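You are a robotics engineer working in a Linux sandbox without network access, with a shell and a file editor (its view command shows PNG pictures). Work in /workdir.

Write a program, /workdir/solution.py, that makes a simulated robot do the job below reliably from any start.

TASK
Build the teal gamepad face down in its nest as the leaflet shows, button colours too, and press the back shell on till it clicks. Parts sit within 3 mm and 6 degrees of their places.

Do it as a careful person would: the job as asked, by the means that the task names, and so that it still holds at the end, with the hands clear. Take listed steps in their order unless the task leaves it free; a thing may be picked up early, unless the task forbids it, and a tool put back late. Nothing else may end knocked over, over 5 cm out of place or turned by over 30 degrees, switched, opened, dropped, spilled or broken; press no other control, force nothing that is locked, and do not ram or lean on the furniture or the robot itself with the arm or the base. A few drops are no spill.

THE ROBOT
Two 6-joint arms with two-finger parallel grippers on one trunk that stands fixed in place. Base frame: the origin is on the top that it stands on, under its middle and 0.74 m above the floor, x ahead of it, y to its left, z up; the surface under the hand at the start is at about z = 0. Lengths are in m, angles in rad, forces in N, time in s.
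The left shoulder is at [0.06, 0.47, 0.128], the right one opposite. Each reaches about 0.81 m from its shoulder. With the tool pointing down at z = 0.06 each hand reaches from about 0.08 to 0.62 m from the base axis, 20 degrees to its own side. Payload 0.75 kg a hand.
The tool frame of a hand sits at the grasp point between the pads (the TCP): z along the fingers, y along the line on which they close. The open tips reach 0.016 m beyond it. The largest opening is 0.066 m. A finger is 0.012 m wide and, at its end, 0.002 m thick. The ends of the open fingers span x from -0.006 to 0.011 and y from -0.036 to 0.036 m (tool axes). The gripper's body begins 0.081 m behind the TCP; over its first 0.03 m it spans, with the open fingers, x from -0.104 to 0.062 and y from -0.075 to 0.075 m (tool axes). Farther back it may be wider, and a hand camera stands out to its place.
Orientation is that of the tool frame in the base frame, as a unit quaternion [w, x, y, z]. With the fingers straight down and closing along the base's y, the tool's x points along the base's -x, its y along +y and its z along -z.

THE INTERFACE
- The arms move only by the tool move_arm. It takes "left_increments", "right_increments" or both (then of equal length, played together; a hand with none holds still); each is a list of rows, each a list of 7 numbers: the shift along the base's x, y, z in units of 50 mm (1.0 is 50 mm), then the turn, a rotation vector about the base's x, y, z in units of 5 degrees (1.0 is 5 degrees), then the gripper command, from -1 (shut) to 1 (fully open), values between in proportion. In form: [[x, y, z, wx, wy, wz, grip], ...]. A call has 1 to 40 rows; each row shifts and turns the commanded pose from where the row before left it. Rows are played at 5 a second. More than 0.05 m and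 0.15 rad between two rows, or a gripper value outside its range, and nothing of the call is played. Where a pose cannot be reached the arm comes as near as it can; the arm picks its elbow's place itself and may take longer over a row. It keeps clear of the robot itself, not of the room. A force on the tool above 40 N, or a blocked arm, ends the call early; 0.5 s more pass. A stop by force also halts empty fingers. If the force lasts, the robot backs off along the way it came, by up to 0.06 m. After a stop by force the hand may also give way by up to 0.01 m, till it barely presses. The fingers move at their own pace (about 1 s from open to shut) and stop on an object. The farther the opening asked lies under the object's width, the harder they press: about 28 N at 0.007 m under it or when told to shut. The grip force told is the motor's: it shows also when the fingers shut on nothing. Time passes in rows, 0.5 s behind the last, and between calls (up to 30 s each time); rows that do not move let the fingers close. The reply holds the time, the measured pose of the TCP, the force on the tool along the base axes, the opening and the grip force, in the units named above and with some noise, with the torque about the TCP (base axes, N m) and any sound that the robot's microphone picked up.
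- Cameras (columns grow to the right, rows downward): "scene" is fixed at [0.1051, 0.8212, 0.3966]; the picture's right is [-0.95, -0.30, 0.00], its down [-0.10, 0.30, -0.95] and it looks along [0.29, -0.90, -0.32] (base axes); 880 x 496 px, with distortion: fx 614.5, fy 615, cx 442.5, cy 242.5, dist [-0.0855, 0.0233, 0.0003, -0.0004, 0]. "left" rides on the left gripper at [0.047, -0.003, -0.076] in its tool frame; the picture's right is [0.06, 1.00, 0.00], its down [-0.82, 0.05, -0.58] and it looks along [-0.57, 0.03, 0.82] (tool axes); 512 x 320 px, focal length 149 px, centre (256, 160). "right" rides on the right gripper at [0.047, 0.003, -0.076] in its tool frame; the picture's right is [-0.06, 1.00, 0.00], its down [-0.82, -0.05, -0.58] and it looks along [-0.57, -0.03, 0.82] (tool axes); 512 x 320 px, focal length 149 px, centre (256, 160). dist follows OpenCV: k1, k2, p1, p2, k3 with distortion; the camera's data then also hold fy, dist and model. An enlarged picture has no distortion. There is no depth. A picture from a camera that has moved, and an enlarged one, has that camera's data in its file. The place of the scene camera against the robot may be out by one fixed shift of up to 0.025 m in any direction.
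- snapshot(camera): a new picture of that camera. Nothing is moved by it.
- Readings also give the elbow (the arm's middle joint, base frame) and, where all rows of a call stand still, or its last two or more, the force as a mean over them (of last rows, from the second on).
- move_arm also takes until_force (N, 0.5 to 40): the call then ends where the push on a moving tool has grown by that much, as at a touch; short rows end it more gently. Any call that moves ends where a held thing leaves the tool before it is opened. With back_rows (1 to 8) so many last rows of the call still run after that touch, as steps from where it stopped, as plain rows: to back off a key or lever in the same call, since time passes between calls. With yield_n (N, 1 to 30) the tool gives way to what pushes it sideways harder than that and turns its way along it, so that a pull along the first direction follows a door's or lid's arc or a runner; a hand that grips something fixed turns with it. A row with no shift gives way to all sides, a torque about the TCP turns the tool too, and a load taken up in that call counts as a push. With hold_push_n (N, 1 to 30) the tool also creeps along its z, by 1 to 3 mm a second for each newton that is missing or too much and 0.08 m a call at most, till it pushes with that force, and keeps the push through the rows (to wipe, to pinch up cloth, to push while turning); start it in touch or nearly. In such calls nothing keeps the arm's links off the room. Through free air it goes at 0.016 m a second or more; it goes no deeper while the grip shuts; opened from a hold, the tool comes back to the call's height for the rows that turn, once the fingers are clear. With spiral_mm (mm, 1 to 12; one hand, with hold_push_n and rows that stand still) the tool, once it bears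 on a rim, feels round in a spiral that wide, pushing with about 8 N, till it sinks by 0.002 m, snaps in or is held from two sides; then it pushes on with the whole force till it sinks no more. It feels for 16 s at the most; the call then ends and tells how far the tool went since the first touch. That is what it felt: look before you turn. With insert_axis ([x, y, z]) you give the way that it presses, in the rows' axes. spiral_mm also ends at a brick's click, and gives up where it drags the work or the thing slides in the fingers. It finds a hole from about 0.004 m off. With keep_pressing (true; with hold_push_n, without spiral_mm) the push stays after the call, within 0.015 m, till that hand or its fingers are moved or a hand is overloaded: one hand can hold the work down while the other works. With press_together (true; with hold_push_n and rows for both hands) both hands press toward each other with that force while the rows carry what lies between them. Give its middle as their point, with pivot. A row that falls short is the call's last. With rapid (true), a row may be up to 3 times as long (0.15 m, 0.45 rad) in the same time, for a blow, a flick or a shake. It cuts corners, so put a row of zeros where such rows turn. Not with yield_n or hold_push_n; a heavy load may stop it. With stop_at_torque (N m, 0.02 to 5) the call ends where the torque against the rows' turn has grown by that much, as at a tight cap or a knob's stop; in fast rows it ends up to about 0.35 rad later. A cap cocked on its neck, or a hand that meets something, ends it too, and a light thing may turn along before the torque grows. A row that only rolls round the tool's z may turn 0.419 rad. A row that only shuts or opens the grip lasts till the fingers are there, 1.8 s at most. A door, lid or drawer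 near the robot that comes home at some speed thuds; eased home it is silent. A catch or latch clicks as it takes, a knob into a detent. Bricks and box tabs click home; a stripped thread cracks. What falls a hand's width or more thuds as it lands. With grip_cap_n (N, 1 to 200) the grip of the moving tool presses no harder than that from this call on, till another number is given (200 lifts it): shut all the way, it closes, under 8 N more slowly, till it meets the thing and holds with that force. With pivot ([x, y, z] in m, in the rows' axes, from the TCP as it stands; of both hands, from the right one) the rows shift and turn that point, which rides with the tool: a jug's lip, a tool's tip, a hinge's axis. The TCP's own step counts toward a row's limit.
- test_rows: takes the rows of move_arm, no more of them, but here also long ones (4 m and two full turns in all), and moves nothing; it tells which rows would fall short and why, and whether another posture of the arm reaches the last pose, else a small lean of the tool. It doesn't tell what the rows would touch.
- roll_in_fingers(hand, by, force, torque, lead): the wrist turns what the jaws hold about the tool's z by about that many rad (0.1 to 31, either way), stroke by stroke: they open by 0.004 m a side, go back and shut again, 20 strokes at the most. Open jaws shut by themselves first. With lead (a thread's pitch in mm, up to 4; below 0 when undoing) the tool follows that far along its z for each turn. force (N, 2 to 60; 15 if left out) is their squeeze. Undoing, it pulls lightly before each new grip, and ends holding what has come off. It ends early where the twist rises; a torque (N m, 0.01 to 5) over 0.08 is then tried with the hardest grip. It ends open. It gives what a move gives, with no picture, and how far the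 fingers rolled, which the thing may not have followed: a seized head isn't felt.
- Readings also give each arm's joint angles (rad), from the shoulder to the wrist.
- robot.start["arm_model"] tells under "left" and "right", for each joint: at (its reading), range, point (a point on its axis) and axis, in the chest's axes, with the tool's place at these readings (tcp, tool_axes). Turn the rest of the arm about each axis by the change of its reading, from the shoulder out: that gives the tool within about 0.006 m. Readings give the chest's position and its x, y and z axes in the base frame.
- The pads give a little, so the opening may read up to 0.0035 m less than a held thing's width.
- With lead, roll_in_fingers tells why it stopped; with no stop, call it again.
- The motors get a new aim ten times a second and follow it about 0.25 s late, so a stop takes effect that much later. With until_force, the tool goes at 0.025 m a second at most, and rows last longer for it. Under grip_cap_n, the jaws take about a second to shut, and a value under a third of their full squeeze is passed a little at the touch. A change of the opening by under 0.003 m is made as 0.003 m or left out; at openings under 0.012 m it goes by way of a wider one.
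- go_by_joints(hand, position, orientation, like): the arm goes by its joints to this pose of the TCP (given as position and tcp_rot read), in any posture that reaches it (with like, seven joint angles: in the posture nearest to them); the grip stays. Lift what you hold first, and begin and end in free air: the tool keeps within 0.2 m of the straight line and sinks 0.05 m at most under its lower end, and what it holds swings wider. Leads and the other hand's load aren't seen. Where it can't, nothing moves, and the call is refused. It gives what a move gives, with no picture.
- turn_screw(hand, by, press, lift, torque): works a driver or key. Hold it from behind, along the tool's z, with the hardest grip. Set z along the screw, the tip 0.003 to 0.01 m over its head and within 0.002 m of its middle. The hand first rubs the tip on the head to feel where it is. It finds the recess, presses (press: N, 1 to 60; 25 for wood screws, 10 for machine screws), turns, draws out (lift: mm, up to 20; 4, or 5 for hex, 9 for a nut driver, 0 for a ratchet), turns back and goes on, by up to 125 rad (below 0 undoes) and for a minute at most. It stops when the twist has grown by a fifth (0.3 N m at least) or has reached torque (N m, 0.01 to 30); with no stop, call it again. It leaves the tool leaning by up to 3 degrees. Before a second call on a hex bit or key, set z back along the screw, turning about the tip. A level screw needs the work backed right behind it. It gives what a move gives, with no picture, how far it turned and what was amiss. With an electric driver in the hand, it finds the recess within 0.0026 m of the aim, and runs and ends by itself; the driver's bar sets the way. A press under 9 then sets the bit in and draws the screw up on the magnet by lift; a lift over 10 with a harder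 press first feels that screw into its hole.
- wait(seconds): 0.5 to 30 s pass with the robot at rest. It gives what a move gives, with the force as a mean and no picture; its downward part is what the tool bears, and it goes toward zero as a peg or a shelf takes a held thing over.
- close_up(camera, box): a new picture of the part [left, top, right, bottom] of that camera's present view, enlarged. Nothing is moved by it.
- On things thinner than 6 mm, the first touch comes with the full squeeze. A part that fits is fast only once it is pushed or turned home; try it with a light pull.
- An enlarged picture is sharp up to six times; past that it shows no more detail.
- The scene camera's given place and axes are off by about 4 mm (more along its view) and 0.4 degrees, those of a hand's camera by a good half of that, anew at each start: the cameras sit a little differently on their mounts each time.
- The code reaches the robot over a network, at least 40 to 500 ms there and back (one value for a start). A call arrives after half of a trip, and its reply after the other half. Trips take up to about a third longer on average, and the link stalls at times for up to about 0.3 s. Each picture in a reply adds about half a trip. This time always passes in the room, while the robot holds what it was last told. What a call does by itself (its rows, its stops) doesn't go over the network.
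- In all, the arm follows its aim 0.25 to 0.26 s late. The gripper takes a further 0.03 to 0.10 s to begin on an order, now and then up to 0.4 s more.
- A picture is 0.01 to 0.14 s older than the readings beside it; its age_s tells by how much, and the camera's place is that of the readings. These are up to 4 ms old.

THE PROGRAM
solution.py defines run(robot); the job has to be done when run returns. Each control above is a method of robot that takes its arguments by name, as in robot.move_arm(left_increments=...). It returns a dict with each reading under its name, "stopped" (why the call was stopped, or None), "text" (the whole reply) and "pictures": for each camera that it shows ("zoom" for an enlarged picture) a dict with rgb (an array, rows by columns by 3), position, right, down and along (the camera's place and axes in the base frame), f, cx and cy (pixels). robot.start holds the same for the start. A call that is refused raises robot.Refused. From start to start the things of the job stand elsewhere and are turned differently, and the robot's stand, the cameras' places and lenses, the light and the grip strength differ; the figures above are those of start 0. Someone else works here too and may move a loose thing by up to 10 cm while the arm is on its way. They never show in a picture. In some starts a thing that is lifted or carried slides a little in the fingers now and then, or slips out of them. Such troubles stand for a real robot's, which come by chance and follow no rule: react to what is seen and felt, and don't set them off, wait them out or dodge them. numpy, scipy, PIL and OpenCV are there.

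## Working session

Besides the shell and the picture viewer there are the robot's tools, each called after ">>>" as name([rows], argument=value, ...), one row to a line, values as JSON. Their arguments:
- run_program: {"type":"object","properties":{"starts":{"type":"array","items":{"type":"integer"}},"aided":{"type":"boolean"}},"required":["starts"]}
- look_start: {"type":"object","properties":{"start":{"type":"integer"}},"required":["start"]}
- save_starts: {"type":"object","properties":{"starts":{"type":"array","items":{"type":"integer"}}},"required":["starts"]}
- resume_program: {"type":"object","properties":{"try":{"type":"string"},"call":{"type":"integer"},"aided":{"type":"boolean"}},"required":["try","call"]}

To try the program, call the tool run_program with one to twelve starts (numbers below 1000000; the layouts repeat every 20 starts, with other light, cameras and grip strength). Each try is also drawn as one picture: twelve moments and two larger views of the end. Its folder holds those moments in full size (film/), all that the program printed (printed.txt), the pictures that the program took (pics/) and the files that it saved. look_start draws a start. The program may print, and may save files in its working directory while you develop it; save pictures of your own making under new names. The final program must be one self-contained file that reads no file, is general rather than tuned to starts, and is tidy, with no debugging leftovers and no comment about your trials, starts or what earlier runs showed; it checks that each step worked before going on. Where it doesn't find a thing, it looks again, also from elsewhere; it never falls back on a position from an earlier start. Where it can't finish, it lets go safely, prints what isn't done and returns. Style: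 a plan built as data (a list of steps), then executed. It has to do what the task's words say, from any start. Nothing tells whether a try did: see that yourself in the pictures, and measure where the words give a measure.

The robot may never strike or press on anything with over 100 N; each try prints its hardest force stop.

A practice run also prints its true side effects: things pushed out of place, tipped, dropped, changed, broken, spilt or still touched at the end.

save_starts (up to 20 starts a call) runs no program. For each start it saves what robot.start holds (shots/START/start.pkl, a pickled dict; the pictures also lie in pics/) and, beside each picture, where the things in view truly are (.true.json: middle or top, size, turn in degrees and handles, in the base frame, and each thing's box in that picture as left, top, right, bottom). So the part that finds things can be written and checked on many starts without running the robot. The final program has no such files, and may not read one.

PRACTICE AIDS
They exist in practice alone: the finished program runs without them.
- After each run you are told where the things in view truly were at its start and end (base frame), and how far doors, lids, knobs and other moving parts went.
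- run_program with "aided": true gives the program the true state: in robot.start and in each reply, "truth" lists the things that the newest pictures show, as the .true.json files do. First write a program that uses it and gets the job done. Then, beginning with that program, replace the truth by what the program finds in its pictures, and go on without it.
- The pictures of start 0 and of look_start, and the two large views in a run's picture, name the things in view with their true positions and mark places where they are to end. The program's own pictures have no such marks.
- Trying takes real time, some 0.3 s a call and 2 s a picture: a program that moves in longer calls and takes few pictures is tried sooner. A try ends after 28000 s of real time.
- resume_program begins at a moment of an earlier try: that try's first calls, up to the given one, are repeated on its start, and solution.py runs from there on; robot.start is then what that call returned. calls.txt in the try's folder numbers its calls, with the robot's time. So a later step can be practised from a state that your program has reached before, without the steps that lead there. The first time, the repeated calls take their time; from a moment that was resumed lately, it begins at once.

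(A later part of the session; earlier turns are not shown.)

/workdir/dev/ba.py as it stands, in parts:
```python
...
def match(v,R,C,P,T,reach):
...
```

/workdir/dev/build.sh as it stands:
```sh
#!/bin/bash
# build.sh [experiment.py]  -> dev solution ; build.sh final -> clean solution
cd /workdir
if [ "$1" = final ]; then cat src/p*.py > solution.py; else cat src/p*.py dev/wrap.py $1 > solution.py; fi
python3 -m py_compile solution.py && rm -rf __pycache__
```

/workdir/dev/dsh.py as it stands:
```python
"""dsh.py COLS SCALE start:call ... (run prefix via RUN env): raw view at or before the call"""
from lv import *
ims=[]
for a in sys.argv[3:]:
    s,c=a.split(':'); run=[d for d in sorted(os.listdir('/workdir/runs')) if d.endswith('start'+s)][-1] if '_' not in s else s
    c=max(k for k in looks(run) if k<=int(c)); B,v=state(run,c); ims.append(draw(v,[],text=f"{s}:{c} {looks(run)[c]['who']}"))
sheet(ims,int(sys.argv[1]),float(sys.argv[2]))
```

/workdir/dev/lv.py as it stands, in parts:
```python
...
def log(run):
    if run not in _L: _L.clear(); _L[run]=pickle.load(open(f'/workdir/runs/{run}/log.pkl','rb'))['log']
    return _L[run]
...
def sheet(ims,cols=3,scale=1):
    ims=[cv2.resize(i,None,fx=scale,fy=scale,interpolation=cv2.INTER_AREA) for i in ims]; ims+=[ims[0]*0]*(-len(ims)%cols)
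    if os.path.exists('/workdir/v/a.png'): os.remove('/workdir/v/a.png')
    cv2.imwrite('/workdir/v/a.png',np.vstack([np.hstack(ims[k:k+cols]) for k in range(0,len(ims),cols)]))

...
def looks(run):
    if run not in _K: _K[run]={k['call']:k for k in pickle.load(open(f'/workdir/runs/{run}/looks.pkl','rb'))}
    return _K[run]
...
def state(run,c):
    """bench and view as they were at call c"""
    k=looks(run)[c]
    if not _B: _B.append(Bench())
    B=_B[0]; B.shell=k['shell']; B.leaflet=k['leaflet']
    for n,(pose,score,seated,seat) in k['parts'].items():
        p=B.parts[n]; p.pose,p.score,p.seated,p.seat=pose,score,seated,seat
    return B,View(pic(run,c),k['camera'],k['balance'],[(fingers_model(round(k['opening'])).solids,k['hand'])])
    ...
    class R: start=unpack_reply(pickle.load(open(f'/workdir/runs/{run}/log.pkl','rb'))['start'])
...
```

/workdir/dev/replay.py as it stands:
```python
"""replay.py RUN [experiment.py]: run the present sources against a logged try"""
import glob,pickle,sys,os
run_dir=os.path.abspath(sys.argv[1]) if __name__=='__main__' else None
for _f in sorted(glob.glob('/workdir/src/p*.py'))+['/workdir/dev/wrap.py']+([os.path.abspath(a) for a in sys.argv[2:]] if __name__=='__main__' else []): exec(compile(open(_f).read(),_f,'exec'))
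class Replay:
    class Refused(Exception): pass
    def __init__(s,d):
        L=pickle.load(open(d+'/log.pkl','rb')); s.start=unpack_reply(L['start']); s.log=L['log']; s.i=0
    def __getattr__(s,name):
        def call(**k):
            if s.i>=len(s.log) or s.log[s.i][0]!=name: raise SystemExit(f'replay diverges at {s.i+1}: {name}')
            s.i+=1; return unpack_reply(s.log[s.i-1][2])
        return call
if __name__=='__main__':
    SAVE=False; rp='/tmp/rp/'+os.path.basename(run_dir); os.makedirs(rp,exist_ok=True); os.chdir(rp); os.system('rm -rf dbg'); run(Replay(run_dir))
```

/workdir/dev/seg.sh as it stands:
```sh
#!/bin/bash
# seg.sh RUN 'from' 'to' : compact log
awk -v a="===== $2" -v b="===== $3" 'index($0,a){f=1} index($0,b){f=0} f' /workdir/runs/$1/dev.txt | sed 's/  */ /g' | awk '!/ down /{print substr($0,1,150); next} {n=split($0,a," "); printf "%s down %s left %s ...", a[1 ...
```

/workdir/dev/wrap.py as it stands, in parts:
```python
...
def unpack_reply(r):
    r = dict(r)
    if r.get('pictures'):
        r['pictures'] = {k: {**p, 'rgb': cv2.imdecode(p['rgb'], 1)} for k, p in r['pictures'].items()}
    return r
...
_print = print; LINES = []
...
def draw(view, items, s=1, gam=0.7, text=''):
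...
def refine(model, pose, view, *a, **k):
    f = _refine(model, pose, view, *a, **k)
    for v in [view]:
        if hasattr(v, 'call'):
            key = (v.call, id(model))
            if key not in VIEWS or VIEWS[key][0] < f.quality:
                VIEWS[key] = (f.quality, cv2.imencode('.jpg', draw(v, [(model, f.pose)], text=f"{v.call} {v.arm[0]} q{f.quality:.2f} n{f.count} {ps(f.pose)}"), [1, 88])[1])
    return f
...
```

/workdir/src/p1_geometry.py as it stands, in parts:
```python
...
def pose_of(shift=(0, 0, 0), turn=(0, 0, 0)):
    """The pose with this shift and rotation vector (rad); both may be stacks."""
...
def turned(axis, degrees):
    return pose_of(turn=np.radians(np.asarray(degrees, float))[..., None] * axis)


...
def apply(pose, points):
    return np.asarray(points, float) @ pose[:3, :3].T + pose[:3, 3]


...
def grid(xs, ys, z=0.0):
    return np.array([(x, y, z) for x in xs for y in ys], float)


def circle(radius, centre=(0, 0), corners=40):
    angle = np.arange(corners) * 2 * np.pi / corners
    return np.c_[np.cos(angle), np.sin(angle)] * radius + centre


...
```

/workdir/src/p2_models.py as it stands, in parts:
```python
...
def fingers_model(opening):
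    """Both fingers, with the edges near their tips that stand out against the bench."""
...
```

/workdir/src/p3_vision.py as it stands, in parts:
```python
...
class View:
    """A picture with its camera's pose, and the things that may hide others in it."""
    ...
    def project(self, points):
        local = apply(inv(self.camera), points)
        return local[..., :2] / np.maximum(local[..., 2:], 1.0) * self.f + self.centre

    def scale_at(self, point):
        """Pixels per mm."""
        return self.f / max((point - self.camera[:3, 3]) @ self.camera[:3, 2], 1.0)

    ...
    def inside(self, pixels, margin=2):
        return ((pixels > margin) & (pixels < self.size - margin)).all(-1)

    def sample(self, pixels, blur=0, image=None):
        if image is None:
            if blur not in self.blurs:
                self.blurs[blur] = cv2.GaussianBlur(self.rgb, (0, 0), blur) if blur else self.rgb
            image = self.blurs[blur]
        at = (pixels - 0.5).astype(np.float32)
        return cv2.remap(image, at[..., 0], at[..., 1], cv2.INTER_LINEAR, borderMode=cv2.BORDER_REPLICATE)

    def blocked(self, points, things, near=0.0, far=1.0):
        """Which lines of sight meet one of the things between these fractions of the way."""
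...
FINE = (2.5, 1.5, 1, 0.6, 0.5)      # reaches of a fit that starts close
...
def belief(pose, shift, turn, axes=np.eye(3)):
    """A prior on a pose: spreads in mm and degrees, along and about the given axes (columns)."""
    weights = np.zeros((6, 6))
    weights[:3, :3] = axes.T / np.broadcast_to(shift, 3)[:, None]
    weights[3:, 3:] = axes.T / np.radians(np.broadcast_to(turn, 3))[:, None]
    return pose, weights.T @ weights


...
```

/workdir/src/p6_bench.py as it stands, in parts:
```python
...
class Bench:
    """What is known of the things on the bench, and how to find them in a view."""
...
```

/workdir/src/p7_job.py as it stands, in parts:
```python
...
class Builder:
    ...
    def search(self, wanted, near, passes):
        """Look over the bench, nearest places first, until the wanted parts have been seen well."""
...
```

View /workdir/v/a.png

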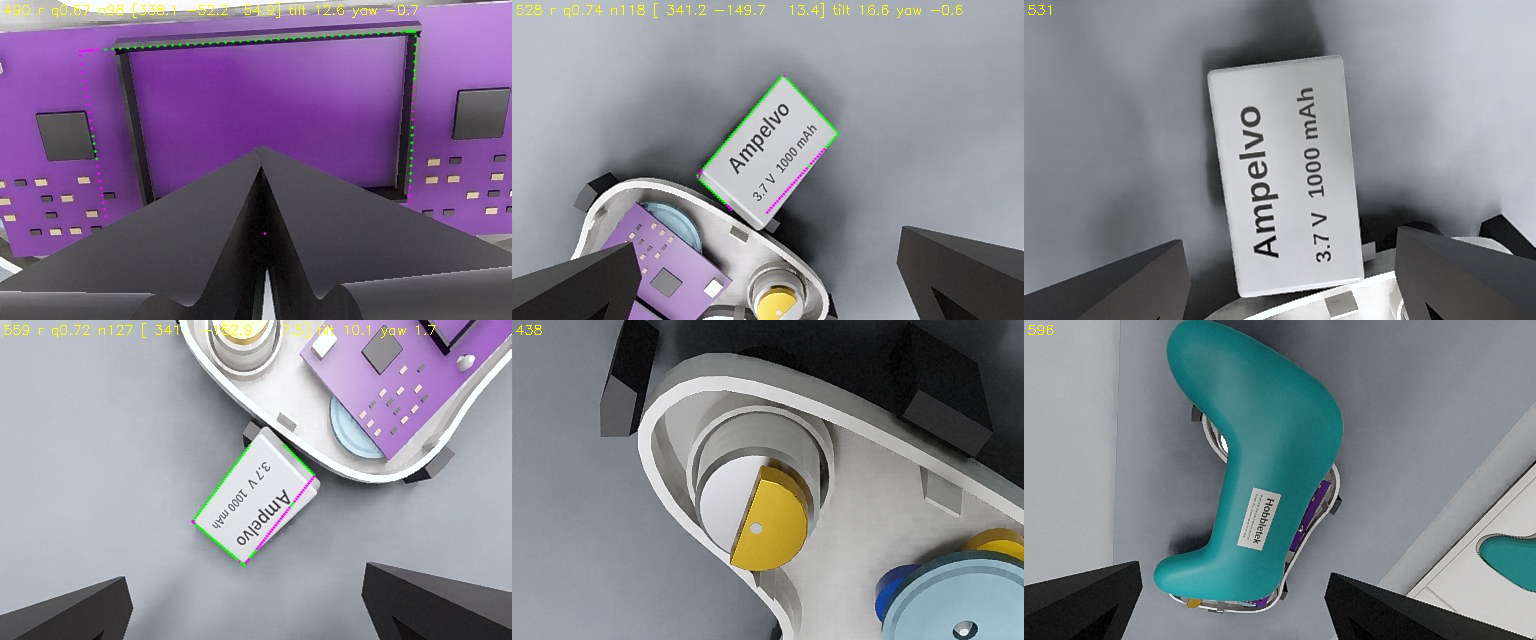

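```bash
cd /workdir/dev; ./seg.sh 026_start216 'battery' 'zzz' | cut -c1-140 | grep -v "see_shell" | head -22; ./seg.sh 026_start216 'green button' 'cross' | cut -c1-140 | grep  "located\|plan\|Trouble"; ./seg.sh 026_start216 'left pad' 'right pad' | cut -c1-140 | grep  "located\|plan\|Trouble";  python3 dsh.py 3 1 216:546 216:548 216:550 216:552 216:169 216:323
```

```text
[525 984s] ===== battery
[527 988s] located [ 352.4 -310.1 6. ] tilt 0.0 yaw 0.6 s0.95
[527 988s] plan right final c0.7 w50 o62.0 pick az 1 lean -0 put az 1 lean -0 q3 1.46
[530 992s] approach q0.88 n185 [-0. 0.4 0.5 -0.1 -0.1 -0. ] 
[535 down pick left -0.7 ... 4.0/1.4/3 2.2/1.6/3 0.7/0.7/4 -0.7/0.5/-0
[537 1001s] grip 48.8
[539 1007s] STOPPED stopped in row 8 (right hand): the held thing left the tool; the commanded pose is now the measured one
[539 1007s] >>> Trouble: the right arm was stopped in row 8 (right hand): the held thing left the tool.
[540 1008s] grip 0.0
[542 1010s] ===== battery
[579 1304s] not confirmed [516. 134. 55.]
[616 1644s] not confirmed [ 524. -253. 44.]
[666 2010s] not confirmed [536. 134. 25.]
[666 2010s] >>> Trouble: the battery is not to be found.
[669 2026s] ===== battery
[708 2396s] not confirmed [522. 132. 48.]
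[745 2743s] not confirmed [ 524. -253. 44.]
[776 3026s] >>> sim 3026 real 5098 cpu 1954
[169 346s] located [ 499.3 -290.5 -1.1] tilt 83.2 yaw -55.4 s0.77
[169 346s] >>> Trouble: neither hand can take the green button on from where it is.
[173 356s] located [ 499.3 -290.5 0.6] tilt 83.0 yaw 35.4 s0.82
[173 356s] >>> Trouble: neither hand can take the green button on from where it is.
[177 366s] located [ 499.3 -289.7 2.4] tilt 78.5 yaw -28.8 s0.71
[177 366s] plan right RELAY [240. -39. 11.] c34.2 w14 o26.0 pick az -179 lean 16 put az 91 lean 16 q3 1.25
[204 416s] located [239.1 -40.3 11.6] tilt 79.4 yaw -69.7 s0.91
[204 416s] plan right final c15.0 w14 o26.0 pick az 91 lean -44 put az -63 lean 35 q3 1.58
[302 567s] located [304.7 154.1 14.8] tilt 0.0 yaw 0.2 s0.93
[302 567s] plan left final c4.0 w35 o47.0 pick az -60 lean -20 put az 0 lean -20 q3 0.83
[316 589s] >>> Trouble: the left pad has shifted in the fingers.
[323 628s] located [349.5 9.4 13.8] tilt 176.1 yaw 46.9 s0.91
[323 628s] >>> Trouble: neither hand can take the left pad on from where it is.
[328 646s] located [350.9 9.8 12.6] tilt 175.6 yaw 173.7 s0.93
[328 646s] >>> Trouble: neither hand can take the left pad on from where it is.
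[332 660s] located [349.9 11.8 12.9] tilt 175.6 yaw -56.7 s0.93
[332 660s] >>> Trouble: neither hand can take the left pad on from where it is.
[336 675s] located [351.1 11.2 7. ] tilt 0.0 yaw 1.9 s0.94
[336 675s] plan right final c4.8 w35 o47.0 pick az 77 lean -15 put az 1 lean -15 q3 1.39
```

View /workdir/v/a.png

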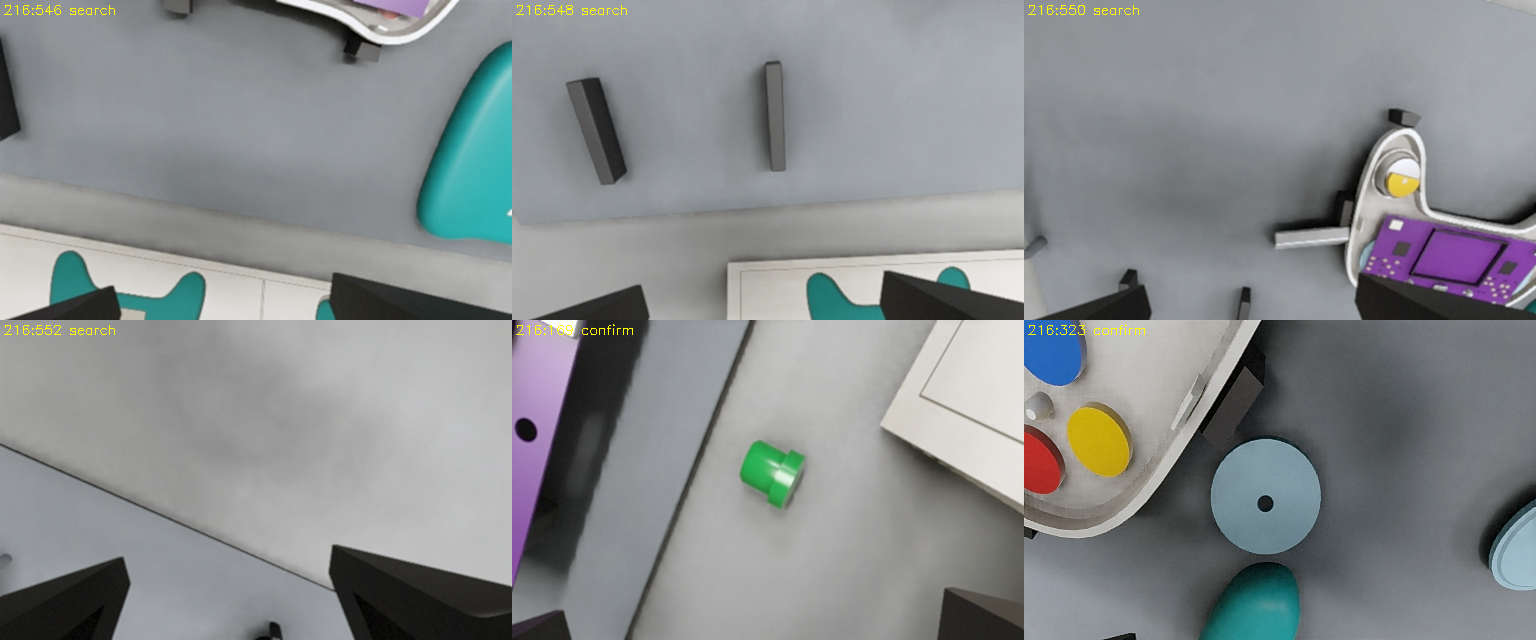

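```bash
cd /workdir/dev; python3 dsh.py 3 1 216:302 216:328 216:336 219:281 219:305 219:309 218:261 218:279 202:252
```

```text
(no output)
```

View /workdir/v/a.png

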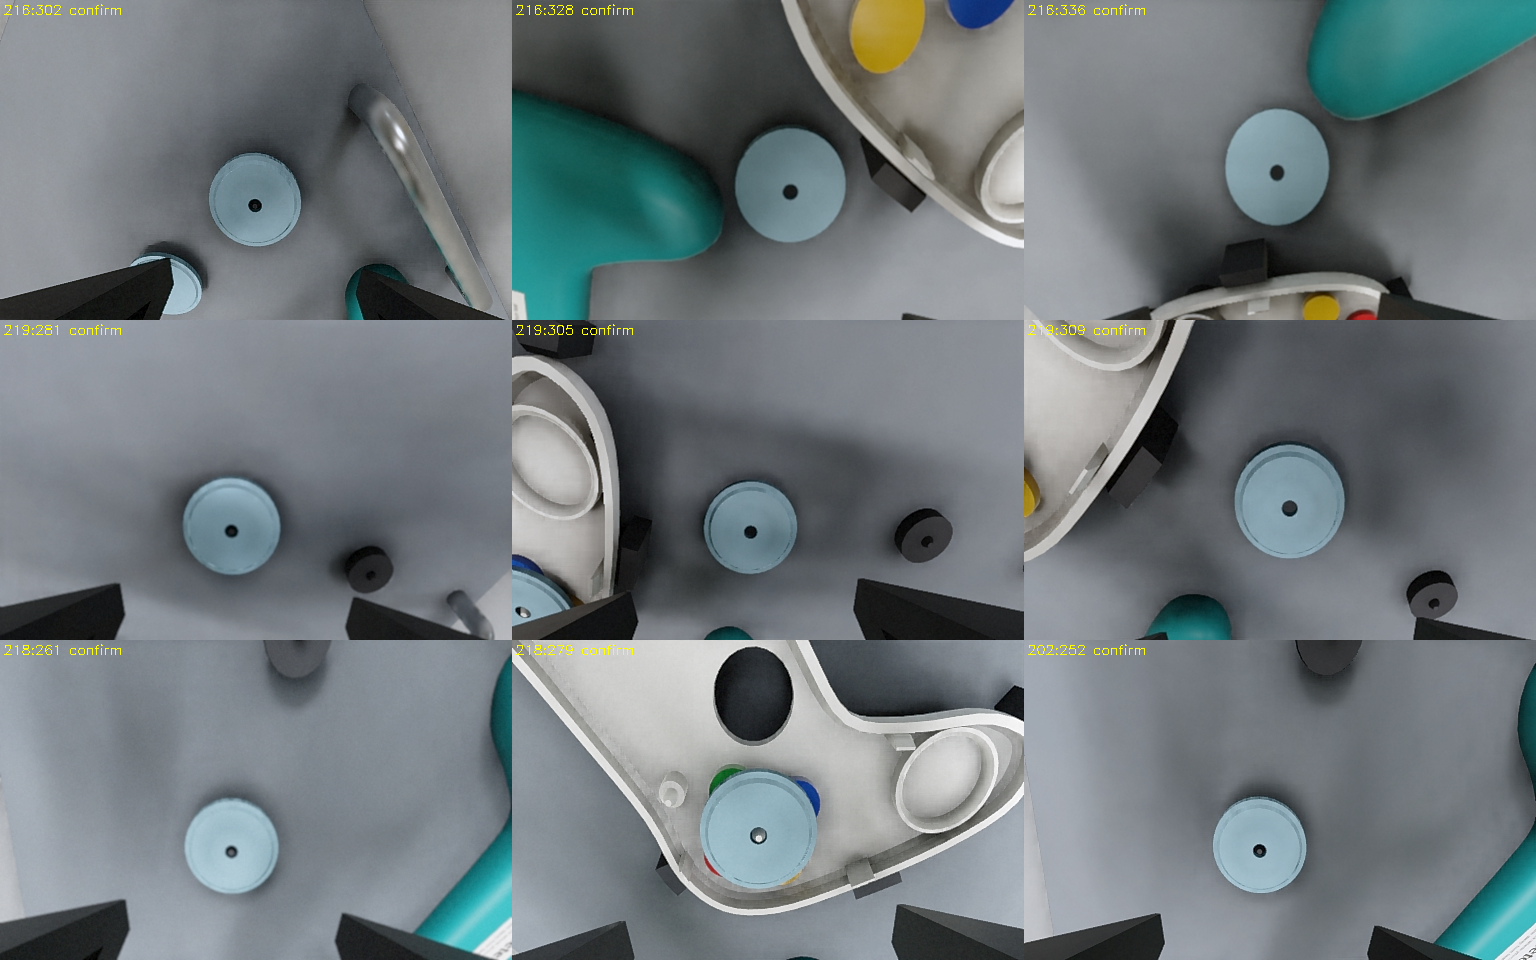

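```bash
cd /workdir/dev; cat > near.py <<'E'
"""near.py RUN from to x y z [n]: views in which a point shows, cropped"""
from lv import *
from replay import _print
run,a,b=sys.argv[1],int(sys.argv[2]),int(sys.argv[3]); P=np.array([float(v) for v in sys.argv[4:7]]); n=int(sys.argv[7]) if len(sys.argv)>7 else 12
ims=[]
for c in looks(run):
    if a<=c<=b:
        B,v=state(run,c); uv=v.project(P)
        if v.inside(uv,30) and not v.blocked(P[None],v.fingers)[0]:
            s=v.scale_at(P); h=55*s; im=draw(v,[]); M=np.array([[120/h,0,120-uv[0]*120/h],[0,120/h,120-uv[1]*120/h]])
            im=cv2.warpAffine(im,M,(240,240),flags=cv2.INTER_CUBIC); cv2.putText(im,f"{c} {s:.1f}",(3,14),0,.45,(0,255,255),1); ims.append(im)
_print(len(ims)); sheet(ims[:n],6)
E
python3 near.py 026_start216 544 776 352 -201 21; grep -h "STOPPED\|=====" ../runs/026_start215/dev.txt | grep -B1 STOPPED | cut -c1-100; grep -h "landed\|LOST" ../runs/025*/dev.txt | sed 's/\[[0-9]* [0-9]*s\] //; s/\[.*\]//; s/yaw.*//' | awk '{t=$NF; if ($1=="LOST") k="LOST " $2; else k=$2 " " (t=="0.00"||$(NF-1)!="tilt" ? "none" : (t<12?"flat":(t<60?"lean":(t<120?"edge":"flip")))); c[k]++} END{for(k in c) print k, c[k]}' | sort
```

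```text
11
[258 599s] ===== left pad
[272 625s] STOPPED stopped in row 4 (left hand): the held thing left the tool; the commanded pose is
LOST back 2
LOST battery 5
LOST cross 5
LOST left 1
LOST main 4
back flat 14
back lean 9
battery flat 7
battery lean 3
battery none 2
cross flat 18
cross lean 2
cross none 1
left flat 18
left lean 3
left none 1
main edge 3
main flat 10
main lean 5
main none 1
```

View /workdir/v/a.png

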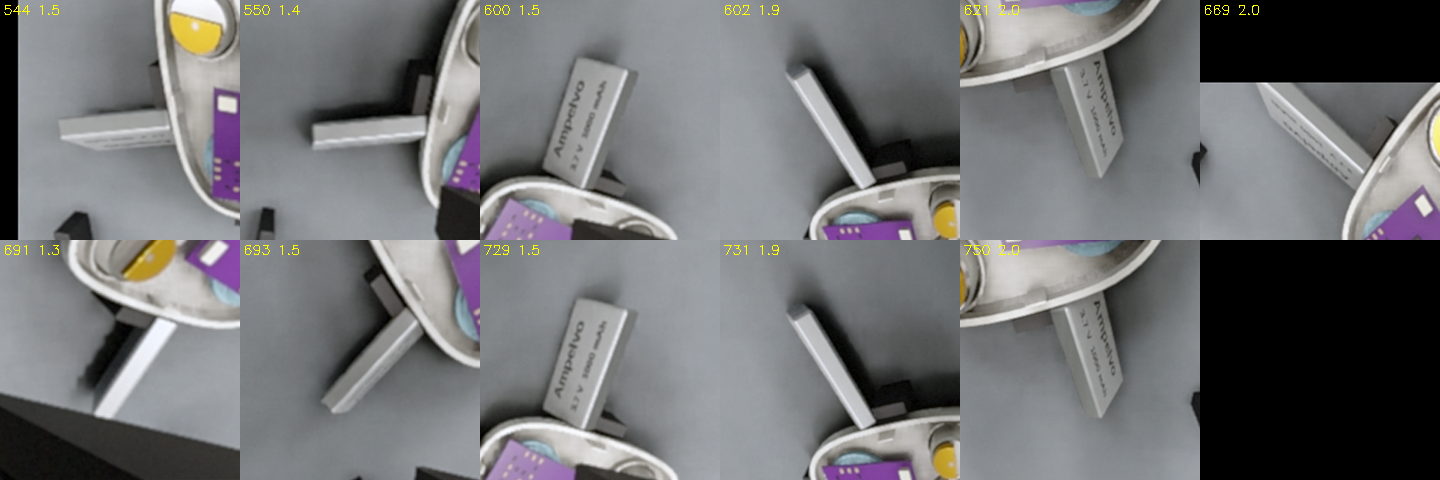

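```bash
cd /workdir/dev; ./build.sh; cat > t21.py <<'E'
"""collect confirm views of pads and batteries with their fits"""
from lv import *
from replay import _print
from t11 import step_at
import re
out=[]
for run in sorted(os.listdir('/workdir/runs')):
    if run[:3] not in ('021','022','023','024','025','026') or not os.path.exists(f'/workdir/runs/{run}/looks.pkl'): continue
    name=None
    for l in open(f'/workdir/runs/{run}/dev.txt'):
        m=re.search('===== (.*)',l)
        if m: name=m[1]
        m=re.match(r'\[(\d+) .*located \[(.*?)\] tilt (\S+) yaw (\S+)',l)
        if m and name and ('pad' in name or 'batt' in name):
            c=int(m[1])
            if c not in looks(run): continue
            try: B,v=state(run,c)
            except Exception as e: continue
            out.append(dict(run=run,call=c,name=name,pic=log(run)[c-1][2],k=looks(run)[c],at=np.array(m[2].split(),float),tilt=float(m[3]),yaw=float(m[4])))
pickle.dump(out,open('/tmp/faces.pkl','wb')); _print(len(out))
E
time python3 t21.py; cat replay.py | head -20
```

```text
158
"""replay.py RUN [experiment.py]: run the present sources against a logged try"""
import glob,pickle,sys,os
run_dir=os.path.abspath(sys.argv[1]) if __name__=='__main__' else None
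for _f in sorted(glob.glob('/workdir/src/p*.py'))+['/workdir/dev/wrap.py']+([os.path.abspath(a) for a in sys.argv[2:]] if __name__=='__main__' else []): exec(compile(open(_f).read(),_f,'exec'))
class Replay:
    class Refused(Exception): pass
    def __init__(s,d):
        L=pickle.load(open(d+'/log.pkl','rb')); s.start=unpack_reply(L['start']); s.log=L['log']; s.i=0
    def __getattr__(s,name):
        def call(**k):
            if s.i>=len(s.log) or s.log[s.i][0]!=name: raise SystemExit(f'replay diverges at {s.i+1}: {name}')
            s.i+=1; return unpack_reply(s.log[s.i-1][2])
        return call
if __name__=='__main__':
    SAVE=False; rp='/tmp/rp/'+os.path.basename(run_dir); os.makedirs(rp,exist_ok=True); os.chdir(rp); os.system('rm -rf dbg'); run(Replay(run_dir))
real	0m6.226s
user	0m3.279s
sys	0m1.177s
```

```bash
cd /workdir/dev; cat > t22.py <<'E'
from lv import *
from replay import _print
D=pickle.load(open('/tmp/faces.pkl','rb')); B=Bench(); res=[]; tiles=[]
for d in D:
    k=d['k']; v=View(unpack_reply(d['pic'])['pictures']['zoom'],k['camera'],k['balance'],[(fingers_model(round(k['opening'])).solids,k['hand'])])
    m=B.parts['battery' if 'batt' in d['name'] else 'left pad'].model
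    if 12<d['tilt']<168: continue
    pose=pose_of(d['at']-(3*Z if d['tilt']>90 else 0))@turned(Z,d['yaw'])
    f=refine(m,pose,v,FINE,belief(pose,2,2)); pose=f.pose
    if 'pad' in d['name']:
        r,a=np.meshgrid(np.arange(9,18.1,.2),np.radians(np.arange(0,360,3))); pts=np.stack([r*np.cos(a),r*np.sin(a),0*r+3],-1)
        P=v.sample(v.project(apply(pose,pts))).mean(2); P=P/np.median(P[:,:15],1,keepdims=True)
        tiles.append((d['run'][-7:]+':'+str(d['call']),P,v.scale_at(pose[:3,3]),f.quality))
pickle.dump(tiles,open('/tmp/tiles.pkl','wb'))
ims=[]
for n,P,s,q in tiles[::3]+[t for t in tiles if '216' in t[0]]:
    im=cv2.resize(np.clip((P-.75)*700,0,255).astype(np.uint8),None,fx=2,fy=2); im=cv2.cvtColor(im,cv2.COLOR_GRAY2BGR); cv2.putText(im,n[-7:],(1,12),0,.4,(0,0,255),1); ims.append(im)
_print(len(tiles)); sheet(ims,16)
E
python3 t22.py
```

```text
108
```

View /workdir/v/a.png

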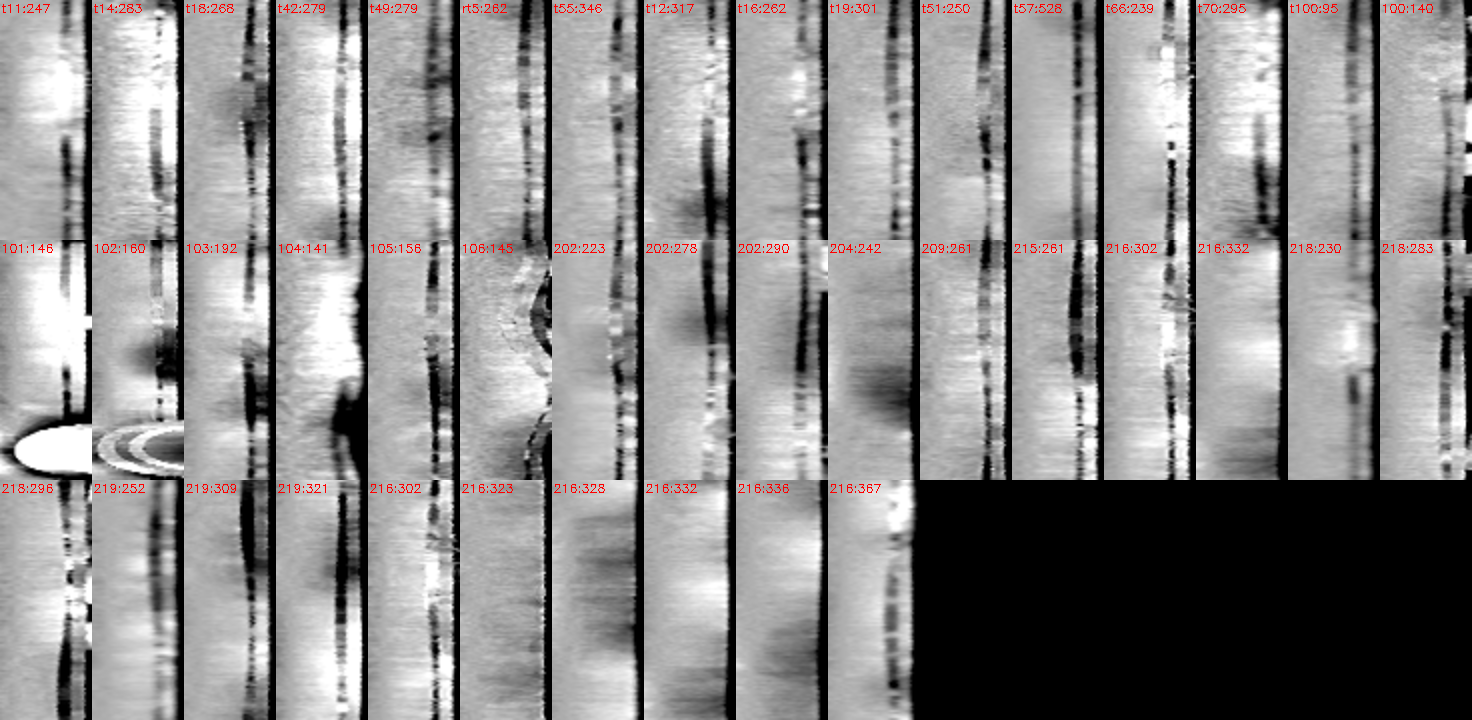

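```bash
cd /workdir/dev; cat > t22.py <<'E'
from lv import *
from replay import _print
D=pickle.load(open('/tmp/faces.pkl','rb')); B=Bench(); R={'pad':[],'bat':[]}
def ink(v,pose,pts):
    patch=v.sample(v.project(apply(pose,pts))).mean(2)+1
    brim=np.minimum(np.maximum.accumulate(patch,1),np.maximum.accumulate(patch[:,::-1],1)[:,::-1])
    d=1-patch/brim
    return np.median(d.max(1)), np.median(d.mean(1)), d.mean()
ring=np.array([np.c_[circle(r),np.full(40,3)] for r in np.linspace(14,17,16)]).swapaxes(0,1)
name=grid(np.linspace(3,11,17),np.linspace(-16,16,40),9).reshape(17,40,3).swapaxes(0,1)
for d in D:
    k=d['k']; v=View(unpack_reply(d['pic'])['pictures']['zoom'],k['camera'],k['balance'],[(fingers_model(round(k['opening'])).solids,k['hand'])])
    m=B.parts['battery' if 'batt' in d['name'] else 'left pad'].model
    if 60<d['tilt']<168: continue
    pose=pose_of(d['at']-(3*Z if d['tilt']>90 else 0))@turned(Z,d['yaw'])
    f=refine(m,pose,v,FINE,belief(pose,2,2 if d['tilt']<12 or d['tilt']>90 else 20)); pose=f.pose; n=d['run'][-3:]+':'+str(d['call'])
    if 'pad' in d['name']: R['pad'].append((ink(v,pose,ring),n,f.quality))
    else: R['bat'].append((ink(v,pose,name),ink(v,pose@turned(Z,180),name),n))
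for i in (0,1):
    _print(' '.join(f"{r[0][i]*1000:.0f}({r[1]})" for r in sorted(R['pad'],key=lambda r:r[0][i])[:22]))
for i in (0,1,2): _print(' '.join(f"{r[0][i]*1000:.0f}/{r[1][i]*1000:.0f}" for r in sorted(R['bat'],key=lambda r:r[0][i]/(r[1][i]+1e-4))[:22]))
_print([r[2] for r in sorted(R['bat'],key=lambda r:r[0][1])[:8]])
E
python3 t22.py
```

```text
8(216:328) 9(216:332) 10(216:336) 12(204:242) 15(t50:318) 27(104:141) 29(216:323) 31(104:162) 34(218:230) 37(210:281) 47(218:261) 47(t50:288) 52(106:145) 56(102:160) 58(103:211) 59(107:159) 60(219:281) 60(t16:262) 65(t47:316) 68(t44:268) 70(106:129) 71(204:272)
2(216:336) 2(216:328) 2(216:332) 3(t50:318) 3(204:242) 5(104:141) 9(104:162) 9(216:323) 9(218:230) 10(210:281) 11(t47:316) 13(106:145) 14(103:211) 14(t50:288) 14(102:160) 14(218:261) 17(106:129) 17(107:159) 17(103:161) 17(219:281) 18(106:114) 20(t16:262)
1/2 465/500 324/321 22/20 24/22 772/641 502/407 605/475 431/329 914/693 627/471 690/516 641/471 762/559 765/558 718/520 712/513 490/349 848/599 919/648 827/583 768/541
0/0 6/5 4/4 97/85 119/90 147/100 150/101 200/133 134/87 195/125 163/100 92/55 157/95 158/93 195/112 105/60 177/100 168/94 197/109 257/141 155/85 140/75
0/0 6/6 5/4 104/68 115/73 170/100 138/81 142/83 213/124 155/90 138/79 168/92 260/142 213/117 166/89 176/92 162/85 172/90 235/121 187/97 155/79 199/101
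['107:194', '100:231', '102:189', '210:559', 't44:426', '210:568', '204:434', '210:579']
```

```bash
cd /workdir/dev; cat > t23.py <<'E'
from lv import *
from replay import _print
T=pickle.load(open('/tmp/tiles.pkl','rb')); r=np.arange(9,18.1,.2)
for lo,hi,sm,pc in [(14,16.8,5,50),(14,16.8,5,70),(14,16.4,5,70),(14,16.8,9,75),(13.6,17,9,75)]:
    out=[]
    for n,P,s,q in T:
        p=cv2.blur(P[:,(r>lo-.01)&(r<hi+.01)],(1,sm)); brim=np.minimum(np.maximum.accumulate(p,1),np.maximum.accumulate(p[:,::-1],1)[:,::-1])
        out.append((np.percentile((1-p/brim).max(1),pc),n[-7:]))
    _print(lo,hi,sm,pc,' '.join(f"{a*1000:.0f}({n})" for a,n in sorted(out)[:15]))
E
python3 t23.py; python3 dsh.py 3 1 104:141 104:162 023_start50:318 218:230 210:281 106:145 2>&1 | tail -1; ls ../runs | grep start50
```

```text
14 16.8 5 50 4(216:328) 4(216:332) 5(216:336) 6(204:242) 7(216:323) 12(104:141) 13(t50:318) 20(106:145) 27(t47:316) 38(218:230) 38(210:281) 47(t50:288) 49(218:261) 55(103:211) 57(t44:268)
14 16.8 5 70 6(216:332) 8(216:328) 8(216:336) 8(204:242) 10(216:323) 41(106:145) 53(t50:318) 55(218:230) 61(218:261) 63(210:281) 66(t50:288) 87(204:272) 97(210:252) 98(t47:316) 104(t70:261)
14 16.4 5 70 2(216:332) 2(216:336) 3(216:328) 5(204:242) 5(216:323) 38(106:145) 47(t50:318) 54(218:230) 57(210:281) 60(218:261) 62(t50:288) 83(204:272) 90(210:252) 91(104:141) 93(t47:316)
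14 16.8 9 75 6(216:332) 8(216:328) 8(216:336) 9(216:323) 10(204:242) 42(106:145) 62(218:261) 63(218:230) 68(t50:318) 73(t50:288) 76(210:281) 95(204:272) 102(104:141) 107(210:252) 108(t16:262)
13.6 17 9 75 6(216:332) 8(216:328) 9(216:336) 12(204:242) 35(216:323) 43(106:145) 62(218:261) 64(218:230) 68(t50:318) 73(t50:288) 76(210:281) 95(204:272) 102(104:141) 108(210:252) 109(t55:375)
FileNotFoundError: [Errno 2] No such file or directory: '/workdir/runs/023_start50/looks.pkl'
021_start50
```

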